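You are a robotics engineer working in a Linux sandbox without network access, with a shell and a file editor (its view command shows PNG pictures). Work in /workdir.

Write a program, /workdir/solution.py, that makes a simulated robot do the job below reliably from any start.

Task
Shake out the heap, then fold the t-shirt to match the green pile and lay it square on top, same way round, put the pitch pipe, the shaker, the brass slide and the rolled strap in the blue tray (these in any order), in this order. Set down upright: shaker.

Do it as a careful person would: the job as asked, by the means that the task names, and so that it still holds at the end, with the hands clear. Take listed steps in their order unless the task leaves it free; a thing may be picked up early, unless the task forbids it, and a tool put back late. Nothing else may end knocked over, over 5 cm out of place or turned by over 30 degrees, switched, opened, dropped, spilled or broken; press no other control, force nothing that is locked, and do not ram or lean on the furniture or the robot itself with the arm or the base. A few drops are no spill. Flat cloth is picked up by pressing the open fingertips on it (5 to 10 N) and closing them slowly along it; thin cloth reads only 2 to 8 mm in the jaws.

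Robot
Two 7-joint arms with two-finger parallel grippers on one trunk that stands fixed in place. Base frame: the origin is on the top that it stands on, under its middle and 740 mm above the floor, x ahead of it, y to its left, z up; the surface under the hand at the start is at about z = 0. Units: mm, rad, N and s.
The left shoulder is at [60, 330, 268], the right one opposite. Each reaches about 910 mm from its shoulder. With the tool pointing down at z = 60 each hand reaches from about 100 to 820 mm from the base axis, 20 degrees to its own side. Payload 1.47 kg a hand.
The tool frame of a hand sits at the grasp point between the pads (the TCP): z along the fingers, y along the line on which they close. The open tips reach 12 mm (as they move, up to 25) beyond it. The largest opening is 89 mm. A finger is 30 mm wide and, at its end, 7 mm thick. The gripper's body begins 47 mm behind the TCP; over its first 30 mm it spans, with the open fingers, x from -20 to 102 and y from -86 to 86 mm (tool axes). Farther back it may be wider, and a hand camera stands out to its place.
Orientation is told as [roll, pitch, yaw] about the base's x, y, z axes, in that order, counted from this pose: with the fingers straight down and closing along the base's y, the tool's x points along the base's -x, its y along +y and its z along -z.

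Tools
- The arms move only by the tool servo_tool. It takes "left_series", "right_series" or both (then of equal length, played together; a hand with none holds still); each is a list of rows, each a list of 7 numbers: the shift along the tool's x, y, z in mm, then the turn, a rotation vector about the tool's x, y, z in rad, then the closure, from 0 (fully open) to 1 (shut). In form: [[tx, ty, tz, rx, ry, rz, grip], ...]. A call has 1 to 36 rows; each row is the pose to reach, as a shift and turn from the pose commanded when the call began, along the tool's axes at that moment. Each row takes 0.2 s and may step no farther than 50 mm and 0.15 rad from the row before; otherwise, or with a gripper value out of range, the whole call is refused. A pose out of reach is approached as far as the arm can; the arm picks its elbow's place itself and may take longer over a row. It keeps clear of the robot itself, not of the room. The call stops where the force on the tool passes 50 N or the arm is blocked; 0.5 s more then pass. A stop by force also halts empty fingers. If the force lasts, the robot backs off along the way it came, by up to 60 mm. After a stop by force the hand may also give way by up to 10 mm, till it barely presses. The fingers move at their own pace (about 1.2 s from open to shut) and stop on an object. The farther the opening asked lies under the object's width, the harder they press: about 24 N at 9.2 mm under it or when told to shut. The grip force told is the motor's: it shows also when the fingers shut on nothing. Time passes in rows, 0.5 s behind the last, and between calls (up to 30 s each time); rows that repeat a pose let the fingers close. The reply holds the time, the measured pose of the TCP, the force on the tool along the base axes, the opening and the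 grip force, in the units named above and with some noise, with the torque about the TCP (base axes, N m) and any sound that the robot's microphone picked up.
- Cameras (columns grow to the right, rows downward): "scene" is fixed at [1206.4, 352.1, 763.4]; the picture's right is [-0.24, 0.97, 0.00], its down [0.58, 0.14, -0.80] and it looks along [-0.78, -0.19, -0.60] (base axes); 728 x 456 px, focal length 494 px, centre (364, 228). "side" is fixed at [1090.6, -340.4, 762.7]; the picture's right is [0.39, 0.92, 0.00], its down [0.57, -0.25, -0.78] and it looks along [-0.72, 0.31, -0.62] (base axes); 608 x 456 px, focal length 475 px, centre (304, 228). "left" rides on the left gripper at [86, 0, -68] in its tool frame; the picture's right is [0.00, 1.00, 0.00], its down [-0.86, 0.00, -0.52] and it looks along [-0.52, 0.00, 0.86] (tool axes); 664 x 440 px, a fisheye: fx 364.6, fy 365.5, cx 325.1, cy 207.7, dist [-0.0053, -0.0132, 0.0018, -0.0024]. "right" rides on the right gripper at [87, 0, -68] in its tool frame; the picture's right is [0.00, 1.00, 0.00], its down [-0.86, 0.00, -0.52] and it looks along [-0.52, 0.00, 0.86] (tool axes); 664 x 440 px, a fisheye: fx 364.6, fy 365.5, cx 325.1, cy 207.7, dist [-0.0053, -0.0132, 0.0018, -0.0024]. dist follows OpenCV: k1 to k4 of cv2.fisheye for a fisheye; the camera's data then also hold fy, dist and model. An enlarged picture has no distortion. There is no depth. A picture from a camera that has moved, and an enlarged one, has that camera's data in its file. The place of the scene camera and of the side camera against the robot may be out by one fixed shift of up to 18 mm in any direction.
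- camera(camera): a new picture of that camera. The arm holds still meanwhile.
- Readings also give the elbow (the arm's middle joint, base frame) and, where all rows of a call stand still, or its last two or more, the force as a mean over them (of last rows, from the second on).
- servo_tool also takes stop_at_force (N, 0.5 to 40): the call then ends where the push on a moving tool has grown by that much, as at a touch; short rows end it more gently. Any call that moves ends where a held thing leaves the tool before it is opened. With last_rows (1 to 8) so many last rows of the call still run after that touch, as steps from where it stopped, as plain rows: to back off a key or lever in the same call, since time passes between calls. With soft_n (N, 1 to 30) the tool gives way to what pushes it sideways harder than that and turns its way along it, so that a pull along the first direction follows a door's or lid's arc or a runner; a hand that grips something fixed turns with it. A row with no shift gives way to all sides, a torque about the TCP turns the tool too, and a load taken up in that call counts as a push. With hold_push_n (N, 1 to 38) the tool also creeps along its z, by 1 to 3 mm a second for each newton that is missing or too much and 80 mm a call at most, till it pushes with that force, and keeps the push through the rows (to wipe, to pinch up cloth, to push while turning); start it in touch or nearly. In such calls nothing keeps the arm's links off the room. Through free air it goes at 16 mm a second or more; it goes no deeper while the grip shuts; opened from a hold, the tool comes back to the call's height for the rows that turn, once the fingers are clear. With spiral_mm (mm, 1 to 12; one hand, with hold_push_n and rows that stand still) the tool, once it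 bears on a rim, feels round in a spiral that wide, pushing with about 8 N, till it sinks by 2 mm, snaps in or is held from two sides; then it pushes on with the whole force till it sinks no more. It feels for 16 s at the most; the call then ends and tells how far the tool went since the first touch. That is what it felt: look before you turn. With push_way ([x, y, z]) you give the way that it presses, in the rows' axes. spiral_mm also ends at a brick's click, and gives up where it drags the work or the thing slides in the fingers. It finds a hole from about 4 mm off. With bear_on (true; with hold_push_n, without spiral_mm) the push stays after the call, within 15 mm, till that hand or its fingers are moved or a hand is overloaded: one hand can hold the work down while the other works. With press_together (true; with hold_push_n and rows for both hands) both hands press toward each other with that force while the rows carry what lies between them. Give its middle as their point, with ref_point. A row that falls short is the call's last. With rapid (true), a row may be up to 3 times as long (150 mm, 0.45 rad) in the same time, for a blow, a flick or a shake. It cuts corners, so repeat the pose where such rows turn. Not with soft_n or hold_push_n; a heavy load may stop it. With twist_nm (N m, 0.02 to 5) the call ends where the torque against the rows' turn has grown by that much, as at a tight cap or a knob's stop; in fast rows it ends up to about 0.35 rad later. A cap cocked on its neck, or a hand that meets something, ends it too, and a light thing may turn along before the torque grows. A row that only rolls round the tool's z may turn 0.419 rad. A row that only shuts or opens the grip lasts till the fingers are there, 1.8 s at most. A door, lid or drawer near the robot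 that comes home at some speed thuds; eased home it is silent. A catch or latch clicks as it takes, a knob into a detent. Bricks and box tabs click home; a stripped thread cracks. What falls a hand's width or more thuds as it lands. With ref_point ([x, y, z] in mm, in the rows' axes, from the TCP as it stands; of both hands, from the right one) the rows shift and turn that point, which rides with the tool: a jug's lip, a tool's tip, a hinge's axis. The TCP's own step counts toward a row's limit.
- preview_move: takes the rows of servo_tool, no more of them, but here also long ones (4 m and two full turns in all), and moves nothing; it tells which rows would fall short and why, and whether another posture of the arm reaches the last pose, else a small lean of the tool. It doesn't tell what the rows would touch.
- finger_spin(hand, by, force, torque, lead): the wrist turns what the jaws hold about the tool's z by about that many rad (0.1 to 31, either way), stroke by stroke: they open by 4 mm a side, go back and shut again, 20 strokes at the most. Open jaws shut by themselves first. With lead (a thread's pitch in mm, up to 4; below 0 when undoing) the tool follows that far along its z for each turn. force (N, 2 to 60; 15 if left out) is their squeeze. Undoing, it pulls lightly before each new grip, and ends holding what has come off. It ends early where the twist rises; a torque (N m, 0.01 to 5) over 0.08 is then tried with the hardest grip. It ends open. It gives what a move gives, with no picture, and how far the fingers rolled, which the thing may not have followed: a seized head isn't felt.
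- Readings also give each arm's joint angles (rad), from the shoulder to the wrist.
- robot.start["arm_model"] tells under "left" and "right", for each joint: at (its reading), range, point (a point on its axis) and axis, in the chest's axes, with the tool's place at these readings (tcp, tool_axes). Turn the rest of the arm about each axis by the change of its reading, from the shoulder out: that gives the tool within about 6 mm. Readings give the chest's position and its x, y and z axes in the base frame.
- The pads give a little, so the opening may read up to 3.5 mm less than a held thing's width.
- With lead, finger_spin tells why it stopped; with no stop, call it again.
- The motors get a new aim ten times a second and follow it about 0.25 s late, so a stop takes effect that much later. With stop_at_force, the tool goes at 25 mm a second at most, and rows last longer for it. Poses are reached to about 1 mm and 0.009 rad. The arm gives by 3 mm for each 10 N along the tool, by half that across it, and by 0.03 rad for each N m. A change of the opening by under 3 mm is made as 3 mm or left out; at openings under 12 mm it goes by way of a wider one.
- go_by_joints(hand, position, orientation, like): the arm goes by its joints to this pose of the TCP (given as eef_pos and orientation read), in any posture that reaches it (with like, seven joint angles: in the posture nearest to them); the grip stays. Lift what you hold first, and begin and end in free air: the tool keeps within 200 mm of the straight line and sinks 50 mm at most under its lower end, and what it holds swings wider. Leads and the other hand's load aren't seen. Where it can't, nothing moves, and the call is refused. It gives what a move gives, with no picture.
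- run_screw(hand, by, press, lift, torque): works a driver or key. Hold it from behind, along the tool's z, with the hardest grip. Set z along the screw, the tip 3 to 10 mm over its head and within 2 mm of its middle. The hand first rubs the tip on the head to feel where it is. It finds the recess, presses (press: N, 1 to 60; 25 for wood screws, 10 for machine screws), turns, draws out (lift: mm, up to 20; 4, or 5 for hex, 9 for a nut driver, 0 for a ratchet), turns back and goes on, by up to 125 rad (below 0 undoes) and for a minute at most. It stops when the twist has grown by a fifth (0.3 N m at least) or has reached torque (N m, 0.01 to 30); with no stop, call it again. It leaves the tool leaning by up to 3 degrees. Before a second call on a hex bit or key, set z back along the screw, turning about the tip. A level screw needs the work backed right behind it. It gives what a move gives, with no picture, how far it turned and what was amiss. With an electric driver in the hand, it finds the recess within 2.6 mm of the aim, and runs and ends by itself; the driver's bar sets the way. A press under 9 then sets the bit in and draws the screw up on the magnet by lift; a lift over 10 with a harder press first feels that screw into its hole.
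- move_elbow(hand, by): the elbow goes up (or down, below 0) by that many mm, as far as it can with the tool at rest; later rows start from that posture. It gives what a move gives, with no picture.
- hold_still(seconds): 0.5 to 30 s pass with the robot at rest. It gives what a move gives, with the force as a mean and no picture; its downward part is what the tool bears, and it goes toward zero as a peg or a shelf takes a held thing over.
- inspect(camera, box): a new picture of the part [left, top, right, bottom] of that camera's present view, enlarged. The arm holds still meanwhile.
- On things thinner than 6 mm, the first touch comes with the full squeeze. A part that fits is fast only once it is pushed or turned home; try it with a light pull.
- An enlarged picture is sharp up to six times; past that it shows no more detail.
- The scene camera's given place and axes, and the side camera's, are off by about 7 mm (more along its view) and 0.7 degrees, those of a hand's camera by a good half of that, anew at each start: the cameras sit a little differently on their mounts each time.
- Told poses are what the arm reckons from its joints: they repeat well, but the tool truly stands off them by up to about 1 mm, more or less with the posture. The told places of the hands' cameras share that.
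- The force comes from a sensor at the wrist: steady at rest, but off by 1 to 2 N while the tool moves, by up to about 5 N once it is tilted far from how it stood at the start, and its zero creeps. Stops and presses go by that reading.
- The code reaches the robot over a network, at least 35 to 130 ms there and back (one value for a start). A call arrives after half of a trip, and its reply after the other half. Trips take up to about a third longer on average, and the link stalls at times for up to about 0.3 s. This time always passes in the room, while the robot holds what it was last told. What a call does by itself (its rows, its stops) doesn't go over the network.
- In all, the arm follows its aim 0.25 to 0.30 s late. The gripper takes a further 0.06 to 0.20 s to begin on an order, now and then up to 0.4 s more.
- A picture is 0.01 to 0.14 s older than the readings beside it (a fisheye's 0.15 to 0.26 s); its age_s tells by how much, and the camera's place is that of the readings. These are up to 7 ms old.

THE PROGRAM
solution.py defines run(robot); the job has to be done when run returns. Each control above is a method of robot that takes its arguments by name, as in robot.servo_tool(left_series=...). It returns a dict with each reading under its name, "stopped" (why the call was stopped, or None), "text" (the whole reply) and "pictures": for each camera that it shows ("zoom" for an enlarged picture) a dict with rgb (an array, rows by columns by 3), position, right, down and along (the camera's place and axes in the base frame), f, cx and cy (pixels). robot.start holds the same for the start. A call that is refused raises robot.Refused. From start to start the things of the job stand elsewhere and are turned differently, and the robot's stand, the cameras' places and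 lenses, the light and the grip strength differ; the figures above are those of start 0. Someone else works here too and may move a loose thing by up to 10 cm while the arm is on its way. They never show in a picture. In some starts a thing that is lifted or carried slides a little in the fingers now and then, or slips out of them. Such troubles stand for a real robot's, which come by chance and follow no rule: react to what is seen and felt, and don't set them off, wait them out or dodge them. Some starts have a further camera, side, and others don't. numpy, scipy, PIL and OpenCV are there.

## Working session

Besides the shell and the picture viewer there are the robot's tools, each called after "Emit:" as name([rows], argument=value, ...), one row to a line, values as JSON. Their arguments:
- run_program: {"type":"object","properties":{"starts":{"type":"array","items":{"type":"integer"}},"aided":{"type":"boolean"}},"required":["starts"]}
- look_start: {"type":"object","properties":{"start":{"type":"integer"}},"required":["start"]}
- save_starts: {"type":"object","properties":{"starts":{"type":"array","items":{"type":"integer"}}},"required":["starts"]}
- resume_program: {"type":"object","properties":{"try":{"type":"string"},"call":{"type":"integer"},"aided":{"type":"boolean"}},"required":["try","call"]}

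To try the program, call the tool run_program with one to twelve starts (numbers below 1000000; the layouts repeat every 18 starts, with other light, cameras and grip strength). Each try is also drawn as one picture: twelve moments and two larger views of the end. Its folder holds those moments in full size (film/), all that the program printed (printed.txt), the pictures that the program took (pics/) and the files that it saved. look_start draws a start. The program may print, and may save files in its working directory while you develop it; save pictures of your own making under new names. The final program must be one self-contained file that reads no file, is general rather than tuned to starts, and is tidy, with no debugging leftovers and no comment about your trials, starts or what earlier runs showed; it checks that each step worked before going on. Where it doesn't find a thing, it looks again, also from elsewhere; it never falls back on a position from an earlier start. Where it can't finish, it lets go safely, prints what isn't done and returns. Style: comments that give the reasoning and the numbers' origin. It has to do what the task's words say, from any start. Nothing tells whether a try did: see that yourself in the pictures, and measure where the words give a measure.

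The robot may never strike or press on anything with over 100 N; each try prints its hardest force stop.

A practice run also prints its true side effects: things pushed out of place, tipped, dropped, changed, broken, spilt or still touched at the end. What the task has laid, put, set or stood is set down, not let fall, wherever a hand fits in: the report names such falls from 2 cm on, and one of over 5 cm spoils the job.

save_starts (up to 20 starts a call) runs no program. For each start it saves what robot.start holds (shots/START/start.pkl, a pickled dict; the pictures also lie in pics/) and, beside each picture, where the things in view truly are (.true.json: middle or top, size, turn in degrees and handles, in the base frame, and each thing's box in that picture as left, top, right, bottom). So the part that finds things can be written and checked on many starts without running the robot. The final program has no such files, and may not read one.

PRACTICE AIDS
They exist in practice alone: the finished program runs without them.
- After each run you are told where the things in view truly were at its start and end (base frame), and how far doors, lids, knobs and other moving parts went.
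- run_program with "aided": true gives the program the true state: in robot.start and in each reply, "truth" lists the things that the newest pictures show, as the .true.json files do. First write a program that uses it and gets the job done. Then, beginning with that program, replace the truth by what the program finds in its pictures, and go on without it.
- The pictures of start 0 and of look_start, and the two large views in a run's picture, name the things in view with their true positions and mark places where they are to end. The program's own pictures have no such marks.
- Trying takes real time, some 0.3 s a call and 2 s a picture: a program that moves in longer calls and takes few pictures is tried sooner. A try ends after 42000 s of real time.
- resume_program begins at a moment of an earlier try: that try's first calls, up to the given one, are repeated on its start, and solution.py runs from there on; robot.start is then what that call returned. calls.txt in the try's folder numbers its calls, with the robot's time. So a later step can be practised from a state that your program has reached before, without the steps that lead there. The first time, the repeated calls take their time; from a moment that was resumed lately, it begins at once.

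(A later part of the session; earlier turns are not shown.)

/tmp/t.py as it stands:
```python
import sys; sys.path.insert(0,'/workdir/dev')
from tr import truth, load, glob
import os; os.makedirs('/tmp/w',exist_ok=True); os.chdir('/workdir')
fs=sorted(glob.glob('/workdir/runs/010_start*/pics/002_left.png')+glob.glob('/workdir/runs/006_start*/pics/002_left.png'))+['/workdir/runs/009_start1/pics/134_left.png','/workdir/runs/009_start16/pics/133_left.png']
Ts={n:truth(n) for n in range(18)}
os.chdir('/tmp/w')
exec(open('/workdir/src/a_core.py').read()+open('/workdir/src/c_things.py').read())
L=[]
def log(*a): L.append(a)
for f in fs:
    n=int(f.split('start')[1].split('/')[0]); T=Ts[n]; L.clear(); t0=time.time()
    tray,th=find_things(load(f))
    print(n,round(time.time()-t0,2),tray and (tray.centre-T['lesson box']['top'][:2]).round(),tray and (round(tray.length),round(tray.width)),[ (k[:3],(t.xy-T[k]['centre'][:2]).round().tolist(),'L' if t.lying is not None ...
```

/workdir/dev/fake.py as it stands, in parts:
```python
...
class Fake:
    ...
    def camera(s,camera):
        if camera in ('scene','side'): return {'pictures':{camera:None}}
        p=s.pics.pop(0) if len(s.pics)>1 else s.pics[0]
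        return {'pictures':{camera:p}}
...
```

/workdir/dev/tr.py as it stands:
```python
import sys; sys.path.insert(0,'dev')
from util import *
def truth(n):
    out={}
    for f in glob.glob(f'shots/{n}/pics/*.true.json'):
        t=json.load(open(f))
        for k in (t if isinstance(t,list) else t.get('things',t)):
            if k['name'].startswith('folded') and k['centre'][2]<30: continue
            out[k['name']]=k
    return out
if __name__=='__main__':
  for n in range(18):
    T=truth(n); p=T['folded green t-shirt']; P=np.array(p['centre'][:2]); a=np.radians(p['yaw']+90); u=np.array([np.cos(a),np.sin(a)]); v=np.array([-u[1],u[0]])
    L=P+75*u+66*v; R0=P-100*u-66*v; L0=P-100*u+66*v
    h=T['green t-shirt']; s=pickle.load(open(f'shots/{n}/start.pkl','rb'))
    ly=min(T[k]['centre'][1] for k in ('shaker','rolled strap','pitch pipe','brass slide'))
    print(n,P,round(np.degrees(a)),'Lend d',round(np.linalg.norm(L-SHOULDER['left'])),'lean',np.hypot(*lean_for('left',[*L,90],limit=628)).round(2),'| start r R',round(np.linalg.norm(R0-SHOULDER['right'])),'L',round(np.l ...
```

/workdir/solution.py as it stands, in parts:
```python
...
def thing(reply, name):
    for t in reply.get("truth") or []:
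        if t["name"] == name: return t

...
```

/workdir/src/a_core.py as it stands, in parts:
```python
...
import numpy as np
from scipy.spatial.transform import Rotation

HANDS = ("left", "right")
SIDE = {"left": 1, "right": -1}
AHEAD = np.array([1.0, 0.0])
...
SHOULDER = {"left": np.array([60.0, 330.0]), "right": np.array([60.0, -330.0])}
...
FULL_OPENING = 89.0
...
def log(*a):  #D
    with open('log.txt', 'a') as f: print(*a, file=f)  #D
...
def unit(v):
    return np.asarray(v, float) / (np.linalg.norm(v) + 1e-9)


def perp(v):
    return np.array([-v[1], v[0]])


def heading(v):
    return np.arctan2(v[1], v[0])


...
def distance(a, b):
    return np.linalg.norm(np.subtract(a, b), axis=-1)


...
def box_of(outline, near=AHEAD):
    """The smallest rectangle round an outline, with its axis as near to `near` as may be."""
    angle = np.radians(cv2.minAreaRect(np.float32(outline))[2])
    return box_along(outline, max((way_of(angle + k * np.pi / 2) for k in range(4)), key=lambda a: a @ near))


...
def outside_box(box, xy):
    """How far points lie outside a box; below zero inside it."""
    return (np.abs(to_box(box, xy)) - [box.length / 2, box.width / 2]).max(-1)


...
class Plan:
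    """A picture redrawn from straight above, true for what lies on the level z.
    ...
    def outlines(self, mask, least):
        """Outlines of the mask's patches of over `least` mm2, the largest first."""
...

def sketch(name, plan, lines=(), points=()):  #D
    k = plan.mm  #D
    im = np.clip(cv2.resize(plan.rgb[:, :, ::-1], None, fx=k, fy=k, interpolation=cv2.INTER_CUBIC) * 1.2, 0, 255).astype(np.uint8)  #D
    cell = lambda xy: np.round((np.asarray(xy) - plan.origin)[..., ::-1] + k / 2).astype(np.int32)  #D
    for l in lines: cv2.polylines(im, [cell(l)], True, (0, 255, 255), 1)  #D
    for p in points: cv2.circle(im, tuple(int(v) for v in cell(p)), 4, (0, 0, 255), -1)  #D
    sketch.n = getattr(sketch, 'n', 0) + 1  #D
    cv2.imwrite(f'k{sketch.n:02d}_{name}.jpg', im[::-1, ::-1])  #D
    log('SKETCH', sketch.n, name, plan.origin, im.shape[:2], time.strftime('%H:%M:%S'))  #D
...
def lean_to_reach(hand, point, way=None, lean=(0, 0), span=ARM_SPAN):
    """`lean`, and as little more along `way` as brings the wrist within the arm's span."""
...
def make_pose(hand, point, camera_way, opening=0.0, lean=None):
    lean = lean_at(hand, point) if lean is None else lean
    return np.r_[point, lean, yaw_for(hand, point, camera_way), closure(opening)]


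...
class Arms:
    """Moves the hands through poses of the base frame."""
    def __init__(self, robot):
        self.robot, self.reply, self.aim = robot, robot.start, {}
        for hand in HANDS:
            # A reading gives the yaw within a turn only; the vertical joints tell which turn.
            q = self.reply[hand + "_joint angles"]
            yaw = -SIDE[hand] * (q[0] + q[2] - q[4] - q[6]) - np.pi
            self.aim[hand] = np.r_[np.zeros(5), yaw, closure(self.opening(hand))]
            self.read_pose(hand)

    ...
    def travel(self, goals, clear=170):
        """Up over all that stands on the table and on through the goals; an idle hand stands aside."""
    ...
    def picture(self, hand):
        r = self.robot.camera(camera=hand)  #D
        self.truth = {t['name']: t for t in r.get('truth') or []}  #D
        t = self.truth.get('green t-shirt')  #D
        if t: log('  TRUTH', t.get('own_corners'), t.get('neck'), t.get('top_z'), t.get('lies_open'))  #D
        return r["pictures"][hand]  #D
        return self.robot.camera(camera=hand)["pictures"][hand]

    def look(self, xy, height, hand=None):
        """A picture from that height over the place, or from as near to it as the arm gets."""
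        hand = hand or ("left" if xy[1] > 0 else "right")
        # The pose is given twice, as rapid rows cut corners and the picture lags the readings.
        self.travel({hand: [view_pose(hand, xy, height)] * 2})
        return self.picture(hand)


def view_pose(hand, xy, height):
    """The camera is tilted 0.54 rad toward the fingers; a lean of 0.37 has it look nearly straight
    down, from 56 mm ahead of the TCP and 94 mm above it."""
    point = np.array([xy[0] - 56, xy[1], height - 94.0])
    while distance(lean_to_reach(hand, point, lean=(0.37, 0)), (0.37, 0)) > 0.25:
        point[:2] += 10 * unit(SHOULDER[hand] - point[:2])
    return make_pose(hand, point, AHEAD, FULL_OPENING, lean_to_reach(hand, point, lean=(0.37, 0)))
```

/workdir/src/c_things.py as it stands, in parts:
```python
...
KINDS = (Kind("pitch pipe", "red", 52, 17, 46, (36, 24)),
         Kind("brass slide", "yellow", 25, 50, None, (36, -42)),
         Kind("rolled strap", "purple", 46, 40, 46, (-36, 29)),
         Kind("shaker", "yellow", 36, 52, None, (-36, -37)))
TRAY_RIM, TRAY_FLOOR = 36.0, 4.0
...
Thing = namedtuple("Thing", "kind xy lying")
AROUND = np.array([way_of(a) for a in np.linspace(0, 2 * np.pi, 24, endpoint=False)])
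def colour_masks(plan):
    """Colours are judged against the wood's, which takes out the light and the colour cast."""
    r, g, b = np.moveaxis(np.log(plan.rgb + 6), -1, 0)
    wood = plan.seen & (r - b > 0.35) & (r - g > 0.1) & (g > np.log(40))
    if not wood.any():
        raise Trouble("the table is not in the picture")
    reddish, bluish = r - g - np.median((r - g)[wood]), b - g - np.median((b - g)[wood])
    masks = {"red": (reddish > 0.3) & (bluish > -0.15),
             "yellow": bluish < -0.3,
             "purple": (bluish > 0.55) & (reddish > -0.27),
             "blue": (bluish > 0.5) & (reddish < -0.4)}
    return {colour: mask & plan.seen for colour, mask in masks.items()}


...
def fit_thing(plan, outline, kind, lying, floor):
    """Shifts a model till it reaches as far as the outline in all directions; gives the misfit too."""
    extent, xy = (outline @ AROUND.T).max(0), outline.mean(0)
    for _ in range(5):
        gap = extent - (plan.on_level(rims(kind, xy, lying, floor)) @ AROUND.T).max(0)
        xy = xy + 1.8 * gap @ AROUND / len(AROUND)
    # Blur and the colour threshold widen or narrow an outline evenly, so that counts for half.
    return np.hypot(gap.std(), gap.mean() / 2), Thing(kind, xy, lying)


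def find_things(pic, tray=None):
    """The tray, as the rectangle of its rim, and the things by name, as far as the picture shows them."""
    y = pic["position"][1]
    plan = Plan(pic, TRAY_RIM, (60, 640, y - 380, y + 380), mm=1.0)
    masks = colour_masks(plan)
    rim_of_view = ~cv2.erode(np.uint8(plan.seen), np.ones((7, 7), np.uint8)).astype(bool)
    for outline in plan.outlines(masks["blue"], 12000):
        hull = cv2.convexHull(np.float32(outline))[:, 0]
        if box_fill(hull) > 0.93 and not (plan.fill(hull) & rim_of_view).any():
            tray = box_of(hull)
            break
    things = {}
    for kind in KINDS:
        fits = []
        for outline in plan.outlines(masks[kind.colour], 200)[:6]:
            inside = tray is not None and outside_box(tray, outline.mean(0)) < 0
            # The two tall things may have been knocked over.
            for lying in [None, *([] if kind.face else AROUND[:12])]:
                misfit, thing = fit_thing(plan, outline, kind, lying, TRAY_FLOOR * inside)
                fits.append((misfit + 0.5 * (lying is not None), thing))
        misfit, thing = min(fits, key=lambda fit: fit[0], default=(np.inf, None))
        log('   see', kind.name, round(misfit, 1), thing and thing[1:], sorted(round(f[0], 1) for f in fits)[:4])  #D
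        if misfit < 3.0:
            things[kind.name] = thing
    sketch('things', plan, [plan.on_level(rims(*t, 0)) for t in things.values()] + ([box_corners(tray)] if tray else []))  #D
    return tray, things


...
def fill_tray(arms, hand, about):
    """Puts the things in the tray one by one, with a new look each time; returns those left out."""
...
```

```bash
cd /workdir/src; python3 - <<'E'
s=open('a_core.py').read()
s=s.replace("from scipy.spatial.transform import Rotation","from scipy.optimize import least_squares\nfrom scipy.spatial.transform import Rotation")
s=s.replace('''def sketch(name,''','''def remounted(pic, error):
    """The picture with its camera turned and shifted by `error`, given in the camera's own axes."""
    axes = np.column_stack([pic["right"], pic["down"], pic["along"]])
    right, down, along = (axes @ Rotation.from_rotvec(error[:3]).as_matrix()).T
    return {**pic, "position": pic["position"] + axes @ error[3:], "right": right, "down": down, "along": along}


def mount_error(pairs):
    """The error of a camera's mount, from pairs of pictures taken at one spot but facing opposite ways.

    The error shifts the two plans of a pair against each other: a turn by more from higher up,
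    a shift by the same from any height.
    """
    level, sights = 20.0, []
    for pair in pairs:
        x, y, _ = pair[0]["position"]
        plans = [Plan(pic, level, (x - 220, x + 220, y - 220, y + 220), mm=1.0) for pic in pair]
        first, second = (np.uint8(np.clip(110 * p.rgb[..., 1] / np.median(p.rgb[..., 1][plans[0].seen & plans[1].seen]), 0, 255)) for p in plans)
        shared = cv2.erode(np.uint8(plans[0].seen & plans[1].seen), np.ones((41, 41), np.uint8))
        spots = cv2.goodFeaturesToTrack(first, 120, 0.02, 8, mask=shared, blockSize=7)
        if spots is None:
            continue
        there = cv2.calcOpticalFlowPyrLK(first, second, spots, None, winSize=(31, 31))[0]
        back = cv2.calcOpticalFlowPyrLK(second, first, there, None, winSize=(31, 31))[0]
        sure = distance(back, spots)[:, 0] < 0.7
        for pic, cells in zip(pair, (spots, there)):
            points = np.c_[cells[sure, 0, ::-1] + plans[0].origin, np.full(sure.sum(), level)]
            sights.append((pic, (points - pic["position"]) @ np.column_stack([pic["right"], pic["down"], pic["along"]])))

    def misfit(error):
        places = []
        for pic, rays in sights:
            pic = remounted(pic, error)
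            rays = rays @ np.array([pic["right"], pic["down"], pic["along"]])
            places.append(pic["position"][:2] + rays[:, :2] * (level - pic["position"][2]) / rays[:, 2:])
        # The mounts are told to be off by about 0.007 rad and 4 mm; what is not seen stays near zero.
        return np.concatenate([(a - b).ravel() for a, b in zip(places[::2], places[1::2])] + [error / np.repeat([0.007, 4], 3)])

    error = least_squares(misfit, np.zeros(6), loss="soft_l1", x_scale=np.repeat([0.007, 4], 3)).x
    log('mount', error * np.repeat([57.3, 1], 3), [len(s[1]) for s in sights[::2]], np.median(np.abs(misfit(error * 0))), np.median(np.abs(misfit(error))))  #D
    return error


def sketch(name,''')
s=s.replace('''        self.robot, self.reply, self.aim = robot, robot.start, {}
''','''        self.robot, self.reply, self.aim = robot, robot.start, {}
        self.mount = {hand: np.zeros(6) for hand in HANDS}
''')
s=s.replace('''        return r["pictures"][hand]  #D
        return self.robot.camera(camera=hand)["pictures"][hand]
''','''        return remounted(r["pictures"][hand], self.mount[hand])  #D
        return remounted(self.robot.camera(camera=hand)["pictures"][hand], self.mount[hand])

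    def calibrate(self, spots):
        """Finds how each camera sits on its mount, over a spot where there is something to see."""
        pictures = {hand: [] for hand in spots}
        for height, side in ((600, 1), (300, 1), (300, -1), (600, -1)):
            self.travel({hand: [view_pose(hand, xy, height, side * perp(unit(xy - SHOULDER[hand])))] * 2
                         for hand, xy in spots.items()})
            for hand in spots:
                pictures[hand].append(self.picture(hand))
        for hand, (high, low, low_turned, high_turned) in pictures.items():
            self.mount[hand] = mount_error([(high, high_turned), (low, low_turned)])
''')
s=s[:s.index('def view_pose')]+'''def view_pose(hand, xy, height, way=AHEAD):
    """The camera is tilted 0.54 rad toward the fingers; a lean of 0.37 has it look nearly straight
    down, from 56 mm beside the TCP and 94 mm above it."""
    point, lean = np.r_[xy - 56 * way, height - 94.0], 0.37 * way
    while distance(lean_to_reach(hand, point, lean=lean), lean) > 0.25:
        point[:2] += 10 * unit(SHOULDER[hand] - point[:2])
    return make_pose(hand, point, way, FULL_OPENING, lean_to_reach(hand, point, lean=lean))


'''
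open('a_core.py','w').write(s)
s=open('c_things.py').read()
a=s.index("    things = {}\n    for kind in KINDS:"); b=s.index("    sketch('things'")
s=s[:a]+'''    fits = []
    for colour in {kind.colour for kind in KINDS}:
        # Closing bridges the pipe's letters and the slide's shiny rim.
        mask = cv2.morphologyEx(np.uint8(masks[colour]), cv2.MORPH_CLOSE, np.ones((5, 5), np.uint8))
        for outline in plan.outlines(mask, 200)[:6]:
            floor = TRAY_FLOOR * (tray is not None and outside_box(tray, outline.mean(0)) < 0)
            # The two tall things may have been knocked over.
            fits.append(min((fit_thing(plan, outline, kind, lying, floor) for kind in KINDS if kind.colour == colour
                             for lying in [None, *([] if kind.face else AROUND[:12])]), key=lambda fit: fit[0]))
    things = {thing.kind.name: thing for misfit, thing in sorted(fits, key=lambda fit: -fit[0]) if misfit < 3.0}
    log('   see', *[(t.kind.name[:5], float(round(m, 1)), t.xy.round().tolist(), t.lying) for m, t in fits])  #D
'''+s[b:]
s=s.replace('''    # Blur and the colour threshold widen or narrow an outline evenly, so that counts for half.
    return np.hypot(gap.std(), gap.mean() / 2), Thing(kind, xy, lying)''','''    # Blur and the colour threshold widen or narrow an outline evenly, so that counts for half.
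    # In doubt, a thing stands.
    return np.hypot(gap.std(), gap.mean() / 2) + 0.5 * (lying is not None), Thing(kind, xy, lying)''')
s=s.replace('bluish < -0.3,','bluish < -0.25,')
open('c_things.py','w').write(s)
E
sed -i "s/,\[float(a\[2\]) for a in L if a\[0\]=='   see'\])/,[q[1] for a in L if a[0]=='   see' for q in a[1:]])/" /tmp/t.py; python3 /tmp/t.py | cut -c1-220
cat > t_things.py <<'E'
def run(robot):
    arms = Arms(robot)
    arms.travel({h: [view_pose(h, np.array([400, SIDE[h] * 380]), 635)] * 2 for h in HANDS})
    tray, things = find_things(arms.picture('left'))
    plan = Plan(arms.picture('right'), 30)
    pile = max(plan.outlines(plan.green, 12000)[:2], key=box_fill)
    about = (tray.centre + np.mean([t.xy for t in things.values()], 0)) / 2
    arms.calibrate({'left': about, 'right': box_of(pile).centre})
    for hgt in (600, 400):
        plan = Plan(arms.look(box_of(pile).centre + [20, 0], hgt, 'right'), 47, mm=1.0)
        box = box_of(min(plan.outlines(plan.green, 12000), key=lambda c: distance(c.mean(0), pile.mean(0))))
        log('pile', box, round(np.degrees(heading(box.axis)), 1), arms.truth.get('folded green t-shirt'))
    left = fill_tray(arms, 'left', about + [50, 0])
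    log('LEFT OUT', left)
    print('left out', left)
E
cat a_core.py c_things.py t_things.py > ../solution.py
```

```text
0 0.09 [-5.  2.] (156, 146) [('bra', [-4.0, 2.0], ''), ('sha', [-4.0, 1.0], ''), ('rol', [-3.0, 3.0], ''), ('pit', [-4.0, 2.0], '')] [0.8, 0.5, 0.9, 1.2]
1 0.07 [-1. -1.] (156, 146) [('bra', [-1.0, -0.0], ''), ('rol', [1.0, -0.0], ''), ('pit', [-1.0, -1.0], ''), ('sha', [-1.0, -2.0], '')] [0.8, 0.8, 6.0, 5.4, 95.0, 0.6, 1.1]
10 0.07 [1. 3.] (154, 145) [('bra', [2.0, 4.0], ''), ('rol', [4.0, 6.0], ''), ('sha', [2.0, 3.0], ''), ('pit', [4.0, 4.0], '')] [0.7, 0.6, 5.7, 5.6, 5.5, 89.2, 0.7, 1.1]
11 0.07 [ 3. -6.] (156, 146) [('sha', [2.0, -5.0], ''), ('rol', [5.0, -4.0], ''), ('pit', [4.0, -6.0], '')] [0.7, 0.7, 11.8, 5.1, 88.8, 0.7]
12 0.08 [8. 6.] (158, 148) [('bra', [6.0, 8.0], ''), ('pit', [6.0, 10.0], ''), ('rol', [7.0, 9.0], ''), ('sha', [4.0, 8.0], '')] [0.7, 0.8, 11.6, 88.7, 0.5, 0.9]
16 0.09 [ 1. 10.] (156, 150) [('bra', [-1.0, 6.0], ''), ('rol', [2.0, 10.0], ''), ('sha', [-2.0, 5.0], ''), ('pit', [-1.0, 6.0], '')] [1.0, 0.6, 20.7, 104.4, 0.7, 1.0, 4.3, 4.7]
2 0.08 [5. 3.] (157, 148) [('bra', [5.0, 2.0], ''), ('pit', [5.0, 2.0], ''), ('rol', [6.0, 4.0], ''), ('sha', [3.0, 2.0], '')] [0.7, 7.6, 0.7, 11.7, 6.0, 84.1, 8.7, 0.7, 3.3, 1.1, 4.9]
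3 0.06 [ 4. -2.] (154, 146) [('bra', [6.0, -1.0], ''), ('sha', [6.0, 0.0], ''), ('rol', [8.0, -1.0], ''), ('pit', [7.0, -1.0], '')] [0.9, 0.7, 0.9, 1.3]
4 0.06 [2. 7.] (156, 149) [('bra', [2.0, 7.0], ''), ('rol', [4.0, 5.0], ''), ('sha', [1.0, 6.0], ''), ('pit', [1.0, 6.0], '')] [0.7, 0.6, 0.7, 1.1]
5 0.07 [2. 4.] (157, 147) [('bra', [1.0, 5.0], ''), ('rol', [3.0, 4.0], ''), ('sha', [0.0, 4.0], ''), ('pit', [1.0, 4.0], '')] [0.7, 0.5, 5.5, 89.9, 0.6, 1.0]
6 0.07 [6. 2.] (155, 146) [('bra', [7.0, 2.0], ''), ('rol', [8.0, 4.0], ''), ('pit', [7.0, 1.0], ''), ('sha', [6.0, 2.0], '')] [0.8, 0.6, 5.7, 5.6, 88.0, 0.5, 0.8]
7 0.06 [ -8. -14.] (151, 148) [('pit', [-7.0, -8.0], ''), ('bra', [-7.0, -8.0], ''), ('rol', [-4.0, -9.0], ''), ('sha', [-7.0, -5.0], '')] [0.9, 1.3, 0.9, 1.2]
0 0.07 [-5.  2.] (156, 146) [('bra', [-5.0, 2.0], ''), ('sha', [-5.0, 1.0], ''), ('rol', [-3.0, 3.0], ''), ('pit', [-5.0, 2.0], '')] [0.7, 0.5, 0.9, 1.3]
1 0.07 [-1. -0.] (156, 146) [('bra', [-2.0, 0.0], ''), ('rol', [1.0, 0.0], ''), ('sha', [-1.0, -1.0], ''), ('pit', [-1.0, 0.0], '')] [0.9, 0.7, 5.8, 5.0, 95.0, 0.8, 1.0]
10 0.07 [1. 3.] (154, 145) [('bra', [2.0, 4.0], ''), ('rol', [4.0, 6.0], ''), ('sha', [2.0, 3.0], ''), ('pit', [4.0, 4.0], '')] [0.7, 0.6, 5.7, 5.6, 5.5, 89.2, 0.7, 1.1]
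11 0.07 [ 3. -9.] (156, 146) [('bra', [3.0, -8.0], ''), ('rol', [4.0, -6.0], ''), ('sha', [1.0, -7.0], ''), ('pit', [3.0, -8.0], '')] [0.7, 0.4, 11.3, 5.0, 88.8, 0.6, 1.1]
12 0.07 [8. 6.] (158, 148) [('bra', [6.0, 8.0], ''), ('pit', [6.0, 10.0], ''), ('rol', [7.0, 9.0], ''), ('sha', [4.0, 8.0], '')] [0.7, 0.8, 11.6, 88.7, 0.5, 0.9]
16 0.09 [ 1. 10.] (156, 150) [('bra', [-1.0, 6.0], ''), ('rol', [2.0, 10.0], ''), ('sha', [-2.0, 5.0], ''), ('pit', [-1.0, 6.0], '')] [1.0, 0.6, 20.7, 104.4, 0.7, 1.0, 4.3, 4.7]
2 0.08 [5. 3.] (157, 148) [('bra', [5.0, 2.0], ''), ('pit', [5.0, 2.0], ''), ('rol', [6.0, 4.0], ''), ('sha', [3.0, 2.0], '')] [0.7, 7.6, 0.7, 11.7, 6.0, 84.1, 8.7, 0.7, 3.3, 1.1, 4.9]
3 0.06 [ 4. -1.] (155, 146) [('bra', [5.0, 1.0], ''), ('sha', [6.0, 2.0], ''), ('rol', [8.0, 1.0], ''), ('pit', [7.0, 1.0], '')] [0.8, 0.7, 0.8, 1.4]
4 0.07 [2. 6.] (157, 148) [('bra', [2.0, 7.0], ''), ('sha', [1.0, 5.0], ''), ('pit', [1.0, 6.0], ''), ('rol', [4.0, 5.0], '')] [0.5, 0.6, 0.7, 1.1]
5 0.07 [2. 4.] (157, 147) [('bra', [2.0, 4.0], ''), ('rol', [3.0, 4.0], ''), ('pit', [2.0, 4.0], ''), ('sha', [0.0, 5.0], '')] [0.7, 0.6, 5.4, 89.8, 0.5, 1.2]
7 0.06 [ -4. -12.] (151, 149) [('bra', [-4.0, -6.0], ''), ('rol', [-2.0, -7.0], ''), ('sha', [-4.0, -3.0], ''), ('pit', [-4.0, -5.0], '')] [0.9, 0.9, 0.9, 1.2]
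9 0.07 [-3.  4.] (156, 146) [('bra', [-2.0, 3.0], ''), ('rol', [-1.0, 5.0], ''), ('sha', [-2.0, 4.0], ''), ('pit', [-1.0, 2.0], '')] [0.7, 24.4, 0.6, 4.0, 76.4, 0.7, 1.1]
1 0.07 None None [('bra', [-4.0, -2.0], ''), ('rol', [-2.0, -2.0], ''), ('sha', [-3.0, -3.0], ''), ('pit', [-4.0, -1.0], '')] [0.5, 0.4, 4.9, 6.6, 43.1, 0.5, 0.7]
16 0.07 [0. 4.] (158, 149) [('rol', [1.0, 4.0], ''), ('pit', [-3.0, 4.0], ''), ('bra', [-1.0, 3.0], ''), ('sha', [-3.0, 2.0], '')] [0.7, 0.6, 5.1, 6.8, 45.3, 0.5, 0.5]
```

Emit:
run_program(starts=[19,20,24,34,18,25,27,29,23,37,40,52], aided=true)

```text
start 19: the program ran to its end; ended at 124 s after 134 calls; force stops 0; side effects: none; picture: runs/012_start19/film.png
truly, at the start (base frame, mm): green t-shirt middle [577.0, -372.0, 34.0], its own corners (two of the hem, then the upper outer ends) [[508.0, -367.0, 2.0], [563.0, -372.0, 1.0], [598.0, -468.0, 1.0], [524.0, -286.0, 5.0]], the middle of its top edge [667.0, -385.0, 2.0], 21% lying open; pitch pipe middle [184.0, 424.0, 9.0], turned -102.0 degrees; lesson box top [398.0, 416.0, 4.0], turned -87.0 degrees; shaker middle [175.0, 321.0, 26.0], turned -107.0 degrees; brass slide middle [259.0, 407.0, 25.0], turned -60.0 degrees; rolled strap middle [256.0, 332.0, 20.0], turned -99.0 degrees; folded green t-shirt middle [289.0, -328.0, 39.0], turned -97.0 degrees; folded green t-shirt middle [288.0, -330.0, 18.0], turned -100.0 degrees; shirt board middle [287.0, -324.0, 4.0], turned -98.0 degrees
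truly, at the end (base frame, mm): green t-shirt middle [577.0, -372.0, 34.0], its own corners (two of the hem, then the upper outer ends) [[508.0, -367.0, 2.0], [563.0, -372.0, 1.0], [598.0, -468.0, 1.0], [524.0, -286.0, 5.0]], the middle of its top edge [667.0, -385.0, 2.0], 21% lying open; pitch pipe middle [435.0, 443.0, 13.0], turned -99.0 degrees; lesson box top [398.0, 416.0, 4.0], turned -87.0 degrees; shaker middle [365.0, 379.0, 30.0], turned -104.0 degrees; brass slide middle [438.0, 376.0, 29.0], turned -57.0 degrees; rolled strap middle [359.0, 445.0, 24.0], turned -97.0 degrees; folded green t-shirt middle [289.0, -328.0, 39.0], turned -97.0 degrees; folded green t-shirt middle [288.0, -330.0, 18.0], turned -100.0 degrees
Trying again: the rolled strap was missed
left out ['pitch pipe', 'shaker']

start 20: the program ran to its end; ended at 113 s after 102 calls; force stops 0; side effects: none; picture: runs/012_start20/film.png
truly, at the start (base frame, mm): green t-shirt middle [563.0, -426.0, 34.0], its own corners (two of the hem, then the upper outer ends) [[494.0, -425.0, 2.0], [549.0, -426.0, 1.0], [590.0, -520.0, 1.0], [504.0, -343.0, 5.0]], the middle of its top edge [654.0, -432.0, 2.0], 21% lying open; pitch pipe middle [190.0, 268.0, 9.0], turned -87.0 degrees; lesson box top [400.0, 270.0, 4.0], turned -88.0 degrees; shaker middle [174.0, 188.0, 26.0], turned -91.0 degrees; brass slide middle [271.0, 268.0, 25.0], turned -66.0 degrees; rolled strap middle [254.0, 175.0, 20.0], turned -98.0 degrees; blue tray middle [400.0, 270.0, 18.0], turned -88.0 degrees; napkin middle [582.0, 262.0, 18.0], its own corners [[606.0, 371.0, 1.0], [562.0, 289.0, 2.0], [546.0, 130.0, 1.0], [634.0, 239.0, 1.0]], 26% lying open; folded green t-shirt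 middle [292.0, -470.0, 39.0], turned -87.0 degrees; folded green t-shirt middle [291.0, -466.0, 18.0], turned -90.0 degrees
truly, at the end (base frame, mm): green t-shirt middle [563.0, -426.0, 34.0], its own corners (two of the hem, then the upper outer ends) [[494.0, -425.0, 2.0], [549.0, -426.0, 1.0], [590.0, -520.0, 1.0], [504.0, -343.0, 5.0]], the middle of its top edge [654.0, -432.0, 2.0], 21% lying open; pitch pipe middle [439.0, 292.0, 13.0], turned -85.0 degrees; lesson box top [400.0, 267.0, 4.0], turned -88.0 degrees; shaker middle [366.0, 228.0, 30.0], turned -89.0 degrees; brass slide middle [438.0, 225.0, 29.0], turned -70.0 degrees; rolled strap middle [362.0, 292.0, 24.0], turned -96.0 degrees; blue tray middle [400.0, 267.0, 18.0], turned -88.0 degrees; folded green t-shirt middle [292.0, -470.0, 39.0], turned -87.0 degrees; folded green t-shirt middle [291.0, -466.0, 18.0], turned -90.0 degrees; shirt board middle [289.0, -467.0, 4.0], turned -88.0 degrees; napkin middle [582.0, 262.0, 18.0], its own corners [[606.0, 371.0, 1.0], [562.0, 289.0, 2.0], [546.0, 130.0, 1.0], [634.0, 239.0, 1.0]], 26% lying open
left out []

start 24: the program crashed; ended at 17 s after 17 calls; force stops 0; side effects: none; picture: runs/012_start24/film.png
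truly, at the start (base frame, mm): green t-shirt middle [625.0, -397.0, 34.0], its own corners (two of the hem, then the upper outer ends) [[556.0, -387.0, 2.0], [612.0, -396.0, 1.0], [640.0, -494.0, 1.0], [577.0, -308.0, 5.0]], the middle of its top edge [715.0, -415.0, 2.0], 21% lying open; pitch pipe middle [227.0, 416.0, 9.0], turned -84.0 degrees; lesson box top [455.0, 425.0, 4.0], turned -92.0 degrees; shaker middle [223.0, 335.0, 26.0], turned -95.0 degrees; brass slide middle [316.0, 393.0, 25.0], turned -101.0 degrees; rolled strap middle [313.0, 331.0, 20.0], turned -83.0 degrees; folded green t-shirt middle [315.0, -309.0, 39.0], turned -78.0 degrees; folded green t-shirt middle [315.0, -300.0, 18.0], turned -80.0 degrees
truly, at the end (base frame, mm): green t-shirt middle [625.0, -397.0, 34.0], its own corners (two of the hem, then the upper outer ends) [[556.0, -387.0, 2.0], [612.0, -396.0, 1.0], [640.0, -494.0, 1.0], [577.0, -308.0, 5.0]], the middle of its top edge [715.0, -415.0, 2.0], 21% lying open; pitch pipe middle [227.0, 416.0, 9.0], turned -84.0 degrees; lesson box top [455.0, 425.0, 4.0], turned -92.0 degrees; shaker middle [223.0, 335.0, 26.0], turned -95.0 degrees; brass slide middle [316.0, 393.0, 25.0], turned -101.0 degrees; rolled strap middle [313.0, 331.0, 20.0], turned -83.0 degrees; blue tray middle [455.0, 425.0, 18.0], turned -92.0 degrees
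Traceback (most recent call last):
  File "solution.py", line 644, in run
    box = box_of(min(plan.outlines(plan.green, 12000), key=lambda c: distance(c.mean(0), pile.mean(0))))
                 ~~~^^^^^^^^^^^^^^^^^^^^^^^^^^^^^^^^^^^^^^^^^^^^^^^^^^^^^^^^^^^^^^^^^^^^^^^^^^^^^^^^^^^
ValueError: min() iterable argument is empty

start 34: the program ran to its end; ended at 108 s after 102 calls; force stops 0; side effects: none; picture: runs/012_start34/film.png
truly, at the start (base frame, mm): green t-shirt middle [524.0, -496.0, 34.0], its own corners (two of the hem, then the upper outer ends) [[455.0, -494.0, 2.0], [511.0, -496.0, 1.0], [550.0, -591.0, 1.0], [467.0, -413.0, 5.0]], the middle of its top edge [616.0, -504.0, 2.0], 21% lying open; pitch pipe middle [135.0, 216.0, 9.0], turned -98.0 degrees; lesson box top [347.0, 190.0, 4.0], turned -94.0 degrees; shaker middle [149.0, 149.0, 26.0], turned -82.0 degrees; brass slide middle [220.0, 204.0, 25.0], turned -91.0 degrees; rolled strap middle [218.0, 113.0, 20.0], turned -82.0 degrees; napkin middle [532.0, 212.0, 18.0], its own corners [[556.0, 321.0, 1.0], [512.0, 239.0, 2.0], [496.0, 80.0, 1.0], [584.0, 189.0, 1.0]], 26% lying open; blue tray middle [347.0, 190.0, 18.0], turned -94.0 degrees; folded green t-shirt middle [243.0, -573.0, 39.0], turned -110.0 degrees
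truly, at the end (base frame, mm): green t-shirt middle [524.0, -496.0, 34.0], its own corners (two of the hem, then the upper outer ends) [[455.0, -494.0, 2.0], [511.0, -496.0, 1.0], [550.0, -591.0, 1.0], [467.0, -413.0, 5.0]], the middle of its top edge [616.0, -504.0, 2.0], 21% lying open; pitch pipe middle [389.0, 208.0, 13.0], turned -87.0 degrees; lesson box top [348.0, 187.0, 4.0], turned -94.0 degrees; shaker middle [311.0, 155.0, 30.0], turned -40.0 degrees; brass slide middle [383.0, 140.0, 29.0], turned -94.0 degrees; rolled strap middle [314.0, 217.0, 24.0], turned -86.0 degrees; folded green t-shirt middle [243.0, -573.0, 39.0], turned -110.0 degrees; folded green t-shirt middle [241.0, -566.0, 18.0], turned -113.0 degrees; shirt board middle [241.0, -569.0, 4.0], turned -111.0 degrees
left out ['shaker']

start 18: the program ran to its end; ended at 104 s after 87 calls; force stops 0; side effects: none; picture: runs/012_start18/film.png
truly, at the start (base frame, mm): green t-shirt middle [620.0, -365.0, 34.0], its own corners (two of the hem, then the upper outer ends) [[551.0, -367.0, 2.0], [607.0, -366.0, 1.0], [652.0, -457.0, 1.0], [558.0, -285.0, 5.0]], the middle of its top edge [712.0, -367.0, 2.0], 21% lying open; pitch pipe middle [236.0, 471.0, 9.0], turned -90.0 degrees; lesson box top [454.0, 429.0, 4.0], turned -92.0 degrees; shaker middle [219.0, 401.0, 26.0], turned -100.0 degrees; brass slide middle [298.0, 468.0, 25.0], turned -85.0 degrees; rolled strap middle [320.0, 366.0, 20.0], turned -90.0 degrees; folded green t-shirt middle [318.0, -247.0, 39.0], turned -71.0 degrees; folded green t-shirt middle [316.0, -242.0, 18.0], turned -74.0 degrees; shirt board middle [314.0, -245.0, 4.0], turned -73.0 degrees
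truly, at the end (base frame, mm): green t-shirt middle [620.0, -365.0, 34.0], its own corners (two of the hem, then the upper outer ends) [[551.0, -367.0, 2.0], [607.0, -366.0, 1.0], [652.0, -457.0, 1.0], [558.0, -285.0, 5.0]], the middle of its top edge [712.0, -367.0, 2.0], 21% lying open; pitch pipe middle [491.0, 448.0, 13.0], turned -122.0 degrees; lesson box top [454.0, 427.0, 4.0], turned -93.0 degrees; shaker middle [416.0, 392.0, 30.0], turned -102.0 degrees; brass slide middle [488.0, 383.0, 29.0], turned -87.0 degrees; rolled strap middle [418.0, 455.0, 24.0], turned -92.0 degrees
left out ['shaker']

start 25: the program ran to its end; ended at 152 s after 128 calls; force stops 0; side effects: none; picture: runs/012_start25/film.png
truly, at the start (base frame, mm): green t-shirt middle [568.0, -67.0, 34.0], its own corners (two of the hem, then the upper outer ends) [[499.0, -64.0, 2.0], [554.0, -67.0, 1.0], [592.0, -162.0, 1.0], [512.0, 17.0, 5.0]], the middle of its top edge [659.0, -77.0, 2.0], 21% lying open; pitch pipe middle [198.0, 662.0, 9.0], turned -78.0 degrees; lesson box top [395.0, 679.0, 4.0], turned -90.0 degrees; shaker middle [172.0, 573.0, 26.0], turned -104.0 degrees; brass slide middle [264.0, 651.0, 25.0], turned -73.0 degrees; rolled strap middle [256.0, 580.0, 20.0], turned -93.0 degrees; folded green t-shirt middle [275.0, -93.0, 39.0], turned -94.0 degrees; folded green t-shirt middle [273.0, -93.0, 18.0], turned -96.0 degrees; shirt board middle [272.0, -89.0, 4.0], turned -95.0 degrees; blue tray middle [395.0, 679.0, 18.0], turned -90.0 degrees
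truly, at the end (base frame, mm): green t-shirt middle [568.0, -67.0, 34.0], its own corners (two of the hem, then the upper outer ends) [[499.0, -64.0, 2.0], [554.0, -67.0, 1.0], [592.0, -162.0, 1.0], [512.0, 17.0, 5.0]], the middle of its top edge [659.0, -77.0, 2.0], 21% lying open; pitch pipe middle [428.0, 706.0, 13.0], turned -79.0 degrees; lesson box top [395.0, 679.0, 4.0], turned -90.0 degrees; shaker middle [356.0, 639.0, 30.0], turned -104.0 degrees; brass slide middle [430.0, 639.0, 29.0], turned -72.0 degrees; rolled strap middle [356.0, 706.0, 24.0], turned -93.0 degrees
Trying again: a move was stopped: stopped in row 5 (left hand): the held thing left the tool; the commanded pose is now the measured one
Trying again: a move was stopped: stopped in row 5 (left hand): the held thing left the tool; the commanded pose is now the measured one
Trying again: the shaker was missed
left out ['shaker']

start 27: the program ran to its end; ended at 135 s after 138 calls; force stops 0; side effects: none; picture: runs/012_start27/film.png
truly, at the start (base frame, mm): green t-shirt middle [640.0, -381.0, 34.0], its own corners (two of the hem, then the upper outer ends) [[571.0, -383.0, 2.0], [627.0, -382.0, 1.0], [671.0, -474.0, 1.0], [579.0, -301.0, 5.0]], the middle of its top edge [732.0, -384.0, 2.0], 21% lying open; pitch pipe middle [218.0, 320.0, 9.0], turned -78.0 degrees; lesson box top [455.0, 287.0, 4.0], turned -90.0 degrees; shaker middle [229.0, 234.0, 26.0], turned -67.0 degrees; brass slide middle [337.0, 302.0, 25.0], turned -101.0 degrees; rolled strap middle [330.0, 239.0, 20.0], turned -92.0 degrees; blue tray middle [455.0, 287.0, 18.0], turned -90.0 degrees; napkin middle [632.0, 312.0, 18.0], its own corners [[656.0, 421.0, 1.0],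 [612.0, 339.0, 2.0], [596.0, 180.0, 1.0], [684.0, 289.0, 1.0]], 26% lying open
truly, at the end (base frame, mm): green t-shirt middle [640.0, -381.0, 34.0], its own corners (two of the hem, then the upper outer ends) [[571.0, -383.0, 2.0], [627.0, -382.0, 1.0], [671.0, -474.0, 1.0], [579.0, -301.0, 5.0]], the middle of its top edge [732.0, -384.0, 2.0], 21% lying open; pitch pipe middle [492.0, 311.0, 13.0], turned -78.0 degrees; lesson box top [455.0, 287.0, 4.0], turned -91.0 degrees; shaker middle [418.0, 252.0, 30.0], turned -62.0 degrees; brass slide middle [492.0, 246.0, 29.0], turned -102.0 degrees; rolled strap middle [418.0, 316.0, 24.0], turned -92.0 degrees; folded green t-shirt middle [315.0, -446.0, 39.0], turned -110.0 degrees; folded green t-shirt middle [314.0, -439.0, 18.0], turned -113.0 degrees; shirt board middle [314.0, -442.0, 4.0], turned -112.0 degrees
Trying again: the shaker was missed
left out ['shaker']

start 29: the program ran to its end; ended at 122 s after 101 calls; force stops 0; side effects: none; picture: runs/012_start29/film.png
truly, at the start (base frame, mm): green t-shirt middle [634.0, -483.0, 34.0], its own corners (two of the hem, then the upper outer ends) [[565.0, -480.0, 2.0], [620.0, -483.0, 1.0], [656.0, -579.0, 1.0], [579.0, -398.0, 5.0]], the middle of its top edge [725.0, -494.0, 2.0], 21% lying open; pitch pipe middle [235.0, 297.0, 9.0], turned -84.0 degrees; lesson box top [450.0, 324.0, 4.0], turned -94.0 degrees; shaker middle [236.0, 231.0, 26.0], turned -95.0 degrees; brass slide middle [330.0, 327.0, 25.0], turned -102.0 degrees; rolled strap middle [302.0, 221.0, 20.0], turned -75.0 degrees; blue tray middle [450.0, 324.0, 18.0], turned -94.0 degrees; napkin middle [632.0, 312.0, 18.0], its own corners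 [[656.0, 421.0, 1.0], [612.0, 339.0, 2.0], [596.0, 180.0, 1.0], [684.0, 289.0, 1.0]], 26% lying open
truly, at the end (base frame, mm): green t-shirt middle [634.0, -483.0, 34.0], its own corners (two of the hem, then the upper outer ends) [[565.0, -480.0, 2.0], [620.0, -483.0, 1.0], [656.0, -579.0, 1.0], [579.0, -398.0, 5.0]], the middle of its top edge [725.0, -494.0, 2.0], 21% lying open; pitch pipe middle [491.0, 342.0, 13.0], turned -44.0 degrees; lesson box top [450.0, 322.0, 4.0], turned -94.0 degrees; shaker middle [411.0, 288.0, 30.0], turned -100.0 degrees; brass slide middle [483.0, 276.0, 29.0], turned -108.0 degrees; rolled strap middle [416.0, 352.0, 24.0], turned -79.0 degrees; folded green t-shirt middle [347.0, -467.0, 39.0], turned -96.0 degrees; folded green t-shirt middle [345.0, -469.0, 18.0], turned -98.0 degrees; shirt board middle [344.0, -464.0, 4.0], turned -97.0 degrees
Trying again: the brass slide has moved
left out ['shaker']

start 23: the program ran to its end; ended at 87 s after 101 calls; force stops 0; side effects: none; picture: runs/012_start23/film.png
truly, at the start (base frame, mm): green t-shirt middle [636.0, -382.0, 34.0], its own corners (two of the hem, then the upper outer ends) [[567.0, -385.0, 2.0], [623.0, -383.0, 1.0], [668.0, -474.0, 1.0], [573.0, -303.0, 5.0]], the middle of its top edge [728.0, -383.0, 2.0], 21% lying open; pitch pipe middle [238.0, 414.0, 9.0], turned -92.0 degrees; lesson box top [452.0, 422.0, 4.0], turned -87.0 degrees; shaker middle [238.0, 312.0, 26.0], turned -81.0 degrees; brass slide middle [300.0, 413.0, 25.0], turned -90.0 degrees; rolled strap middle [317.0, 319.0, 20.0], turned -87.0 degrees; blue tray middle [452.0, 422.0, 18.0], turned -87.0 degrees; napkin middle [632.0, 412.0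, 18.0], its own corners [[656.0, 521.0, 1.0], [612.0, 439.0, 2.0], [596.0, 280.0, 1.0], [684.0, 389.0, 1.0]], 26% lying open; folded green t-shirt middle [351.0, -368.0, 39.0], turned -104.0 degrees; folded green t-shirt middle [349.0, -366.0, 18.0], turned -107.0 degrees; shirt board middle [349.0, -364.0, 4.0], turned -105.0 degrees
truly, at the end (base frame, mm): green t-shirt middle [636.0, -382.0, 34.0], its own corners (two of the hem, then the upper outer ends) [[567.0, -385.0, 2.0], [623.0, -383.0, 1.0], [668.0, -474.0, 1.0], [573.0, -303.0, 5.0]], the middle of its top edge [728.0, -383.0, 2.0], 21% lying open; pitch pipe middle [238.0, 414.0, 9.0], turned -92.0 degrees; lesson box top [452.0, 422.0, 4.0], turned -87.0 degrees; shaker middle [238.0, 312.0, 26.0], turned -81.0 degrees; brass slide middle [493.0, 384.0, 29.0], turned -86.0 degrees; rolled strap middle [317.0, 319.0, 20.0], turned -87.0 degrees; blue tray middle [452.0, 422.0, 18.0], turned -87.0 degrees; napkin middle [632.0, 412.0, 18.0], its own corners [[656.0, 521.0, 1.0], [612.0, 439.0, 2.0], [596.0, 280.0, 1.0], [684.0, 389.0, 1.0]], 26% lying open; amplifier leaflet middle [460.0, 271.0, -182.0], turned 0.0 degrees; cream head cover middle [618.0, 530.0, -208.0], turned -90.0 degrees; folded green t-shirt middle [351.0, -368.0, 39.0], turned -104.0 degrees; folded green t-shirt middle [349.0, -366.0, 18.0], turned -107.0 degrees; green tape echo middle [590.0, 530.0, -250.0], turned -90.0 degrees; shirt board middle [349.0, -364.0, 4.0], turned -105.0 degrees
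Trying again: the brass slide has moved
Trying again: the brass slide has moved
Trying again: a move was stopped: stopped in row 5 (left hand): the held thing left the tool; the commanded pose is now the measured one
Trying again: the brass slide has moved
Trying again: the brass slide has moved
Trying again: the brass slide has moved
Trying again: the brass slide has moved
Trying again: the brass slide has moved
Trying again: the brass slide has moved
Trying again: the brass slide has moved
Trying again: the brass slide has moved
left out ['pitch pipe', 'brass slide', 'rolled strap', 'shaker']

start 37: the program ran to its end; ended at 117 s after 123 calls; force stops 0; side effects: none; picture: runs/012_start37/film.png
truly, at the start (base frame, mm): green t-shirt middle [577.0, -372.0, 34.0], its own corners (two of the hem, then the upper outer ends) [[508.0, -367.0, 2.0], [563.0, -372.0, 1.0], [598.0, -468.0, 1.0], [524.0, -286.0, 5.0]], the middle of its top edge [667.0, -385.0, 2.0], 21% lying open; pitch pipe middle [184.0, 424.0, 9.0], turned -102.0 degrees; lesson box top [398.0, 416.0, 4.0], turned -87.0 degrees; shaker middle [175.0, 321.0, 26.0], turned -107.0 degrees; brass slide middle [259.0, 407.0, 25.0], turned -60.0 degrees; rolled strap middle [256.0, 332.0, 20.0], turned -99.0 degrees; blue tray middle [398.0, 416.0, 18.0], turned -87.0 degrees; napkin middle [582.0, 412.0, 18.0], its own corners [[606.0, 521.0, 1.0], [562.0, 439.0, 2.0], [546.0, 280.0, 1.0], [634.0, 389.0, 1.0]], 26% lying open
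truly, at the end (base frame, mm): green t-shirt middle [577.0, -372.0, 34.0], its own corners (two of the hem, then the upper outer ends) [[508.0, -367.0, 2.0], [563.0, -372.0, 1.0], [598.0, -468.0, 1.0], [524.0, -286.0, 5.0]], the middle of its top edge [667.0, -385.0, 2.0], 21% lying open; pitch pipe middle [434.0, 443.0, 13.0], turned -98.0 degrees; lesson box top [400.0, 415.0, 4.0], turned -87.0 degrees; shaker middle [367.0, 378.0, 30.0], turned -118.0 degrees; brass slide middle [440.0, 376.0, 29.0], turned -57.0 degrees; rolled strap middle [360.0, 442.0, 24.0], turned -97.0 degrees; folded green t-shirt middle [289.0, -328.0, 39.0], turned -97.0 degrees; folded green t-shirt middle [288.0, -330.0, 18.0], turned -100.0 degrees
left out ['shaker']

start 40: the program ran to its end; ended at 111 s after 93 calls; force stops 0; side effects: none; picture: runs/012_start40/film.png
truly, at the start (base frame, mm): green t-shirt middle [633.0, -293.0, 34.0], its own corners (two of the hem, then the upper outer ends) [[564.0, -286.0, 2.0], [620.0, -292.0, 1.0], [652.0, -389.0, 1.0], [581.0, -206.0, 5.0]], the middle of its top edge [723.0, -306.0, 2.0], 21% lying open; pitch pipe middle [228.0, 506.0, 9.0], turned -77.0 degrees; lesson box top [439.0, 499.0, 4.0], turned -90.0 degrees; shaker middle [239.0, 416.0, 26.0], turned -61.0 degrees; brass slide middle [305.0, 524.0, 25.0], turned -86.0 degrees; rolled strap middle [309.0, 445.0, 20.0], turned -87.0 degrees; folded green t-shirt middle [335.0, -202.0, 39.0], turned -110.0 degrees; folded green t-shirt middle [333.0, -196.0, 18.0], turned -112.0 degrees; shirt board middle [333.0, -198.0, 4.0], turned -111.0 degrees
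truly, at the end (base frame, mm): green t-shirt middle [633.0, -293.0, 34.0], its own corners (two of the hem, then the upper outer ends) [[564.0, -286.0, 2.0], [620.0, -292.0, 1.0], [652.0, -389.0, 1.0], [581.0, -206.0, 5.0]], the middle of its top edge [723.0, -306.0, 2.0], 21% lying open; pitch pipe middle [477.0, 525.0, 13.0], turned -77.0 degrees; lesson box top [439.0, 499.0, 4.0], turned -90.0 degrees; shaker middle [404.0, 462.0, 30.0], turned -62.0 degrees; brass slide middle [475.0, 458.0, 29.0], turned -86.0 degrees; rolled strap middle [401.0, 528.0, 24.0], turned -87.0 degrees
left out ['shaker']

start 52: the program ran to its end; ended at 109 s after 102 calls; force stops 0; side effects: none; picture: runs/012_start52/film.png
truly, at the start (base frame, mm): green t-shirt middle [524.0, -496.0, 34.0], its own corners (two of the hem, then the upper outer ends) [[455.0, -494.0, 2.0], [511.0, -496.0, 1.0], [550.0, -591.0, 1.0], [467.0, -413.0, 5.0]], the middle of its top edge [616.0, -504.0, 2.0], 21% lying open; pitch pipe middle [135.0, 216.0, 9.0], turned -98.0 degrees; lesson box top [347.0, 190.0, 4.0], turned -94.0 degrees; shaker middle [149.0, 149.0, 26.0], turned -82.0 degrees; brass slide middle [220.0, 204.0, 25.0], turned -91.0 degrees; rolled strap middle [218.0, 113.0, 20.0], turned -82.0 degrees; napkin middle [532.0, 212.0, 18.0], its own corners [[556.0, 321.0, 1.0], [512.0, 239.0, 2.0], [496.0, 80.0, 1.0], [584.0, 189.0, 1.0]], 26% lying open; blue tray middle [347.0, 190.0, 18.0], turned -94.0 degrees
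truly, at the end (base frame, mm): green t-shirt middle [524.0, -496.0, 34.0], its own corners (two of the hem, then the upper outer ends) [[455.0, -494.0, 2.0], [511.0, -496.0, 1.0], [550.0, -591.0, 1.0], [467.0, -413.0, 5.0]], the middle of its top edge [616.0, -504.0, 2.0], 21% lying open; pitch pipe middle [386.0, 204.0, 13.0], turned -86.0 degrees; lesson box top [348.0, 186.0, 4.0], turned -94.0 degrees; shaker middle [309.0, 153.0, 30.0], turned -41.0 degrees; brass slide middle [380.0, 140.0, 29.0], turned -95.0 degrees; rolled strap middle [312.0, 217.0, 24.0], turned -86.0 degrees; folded green t-shirt middle [243.0, -573.0, 39.0], turned -110.0 degrees; folded green t-shirt middle [241.0, -566.0, 18.0], turned -113.0 degrees; shirt board middle [241.0, -569.0, 4.0], turned -111.0 degrees
left out ['shaker']
```

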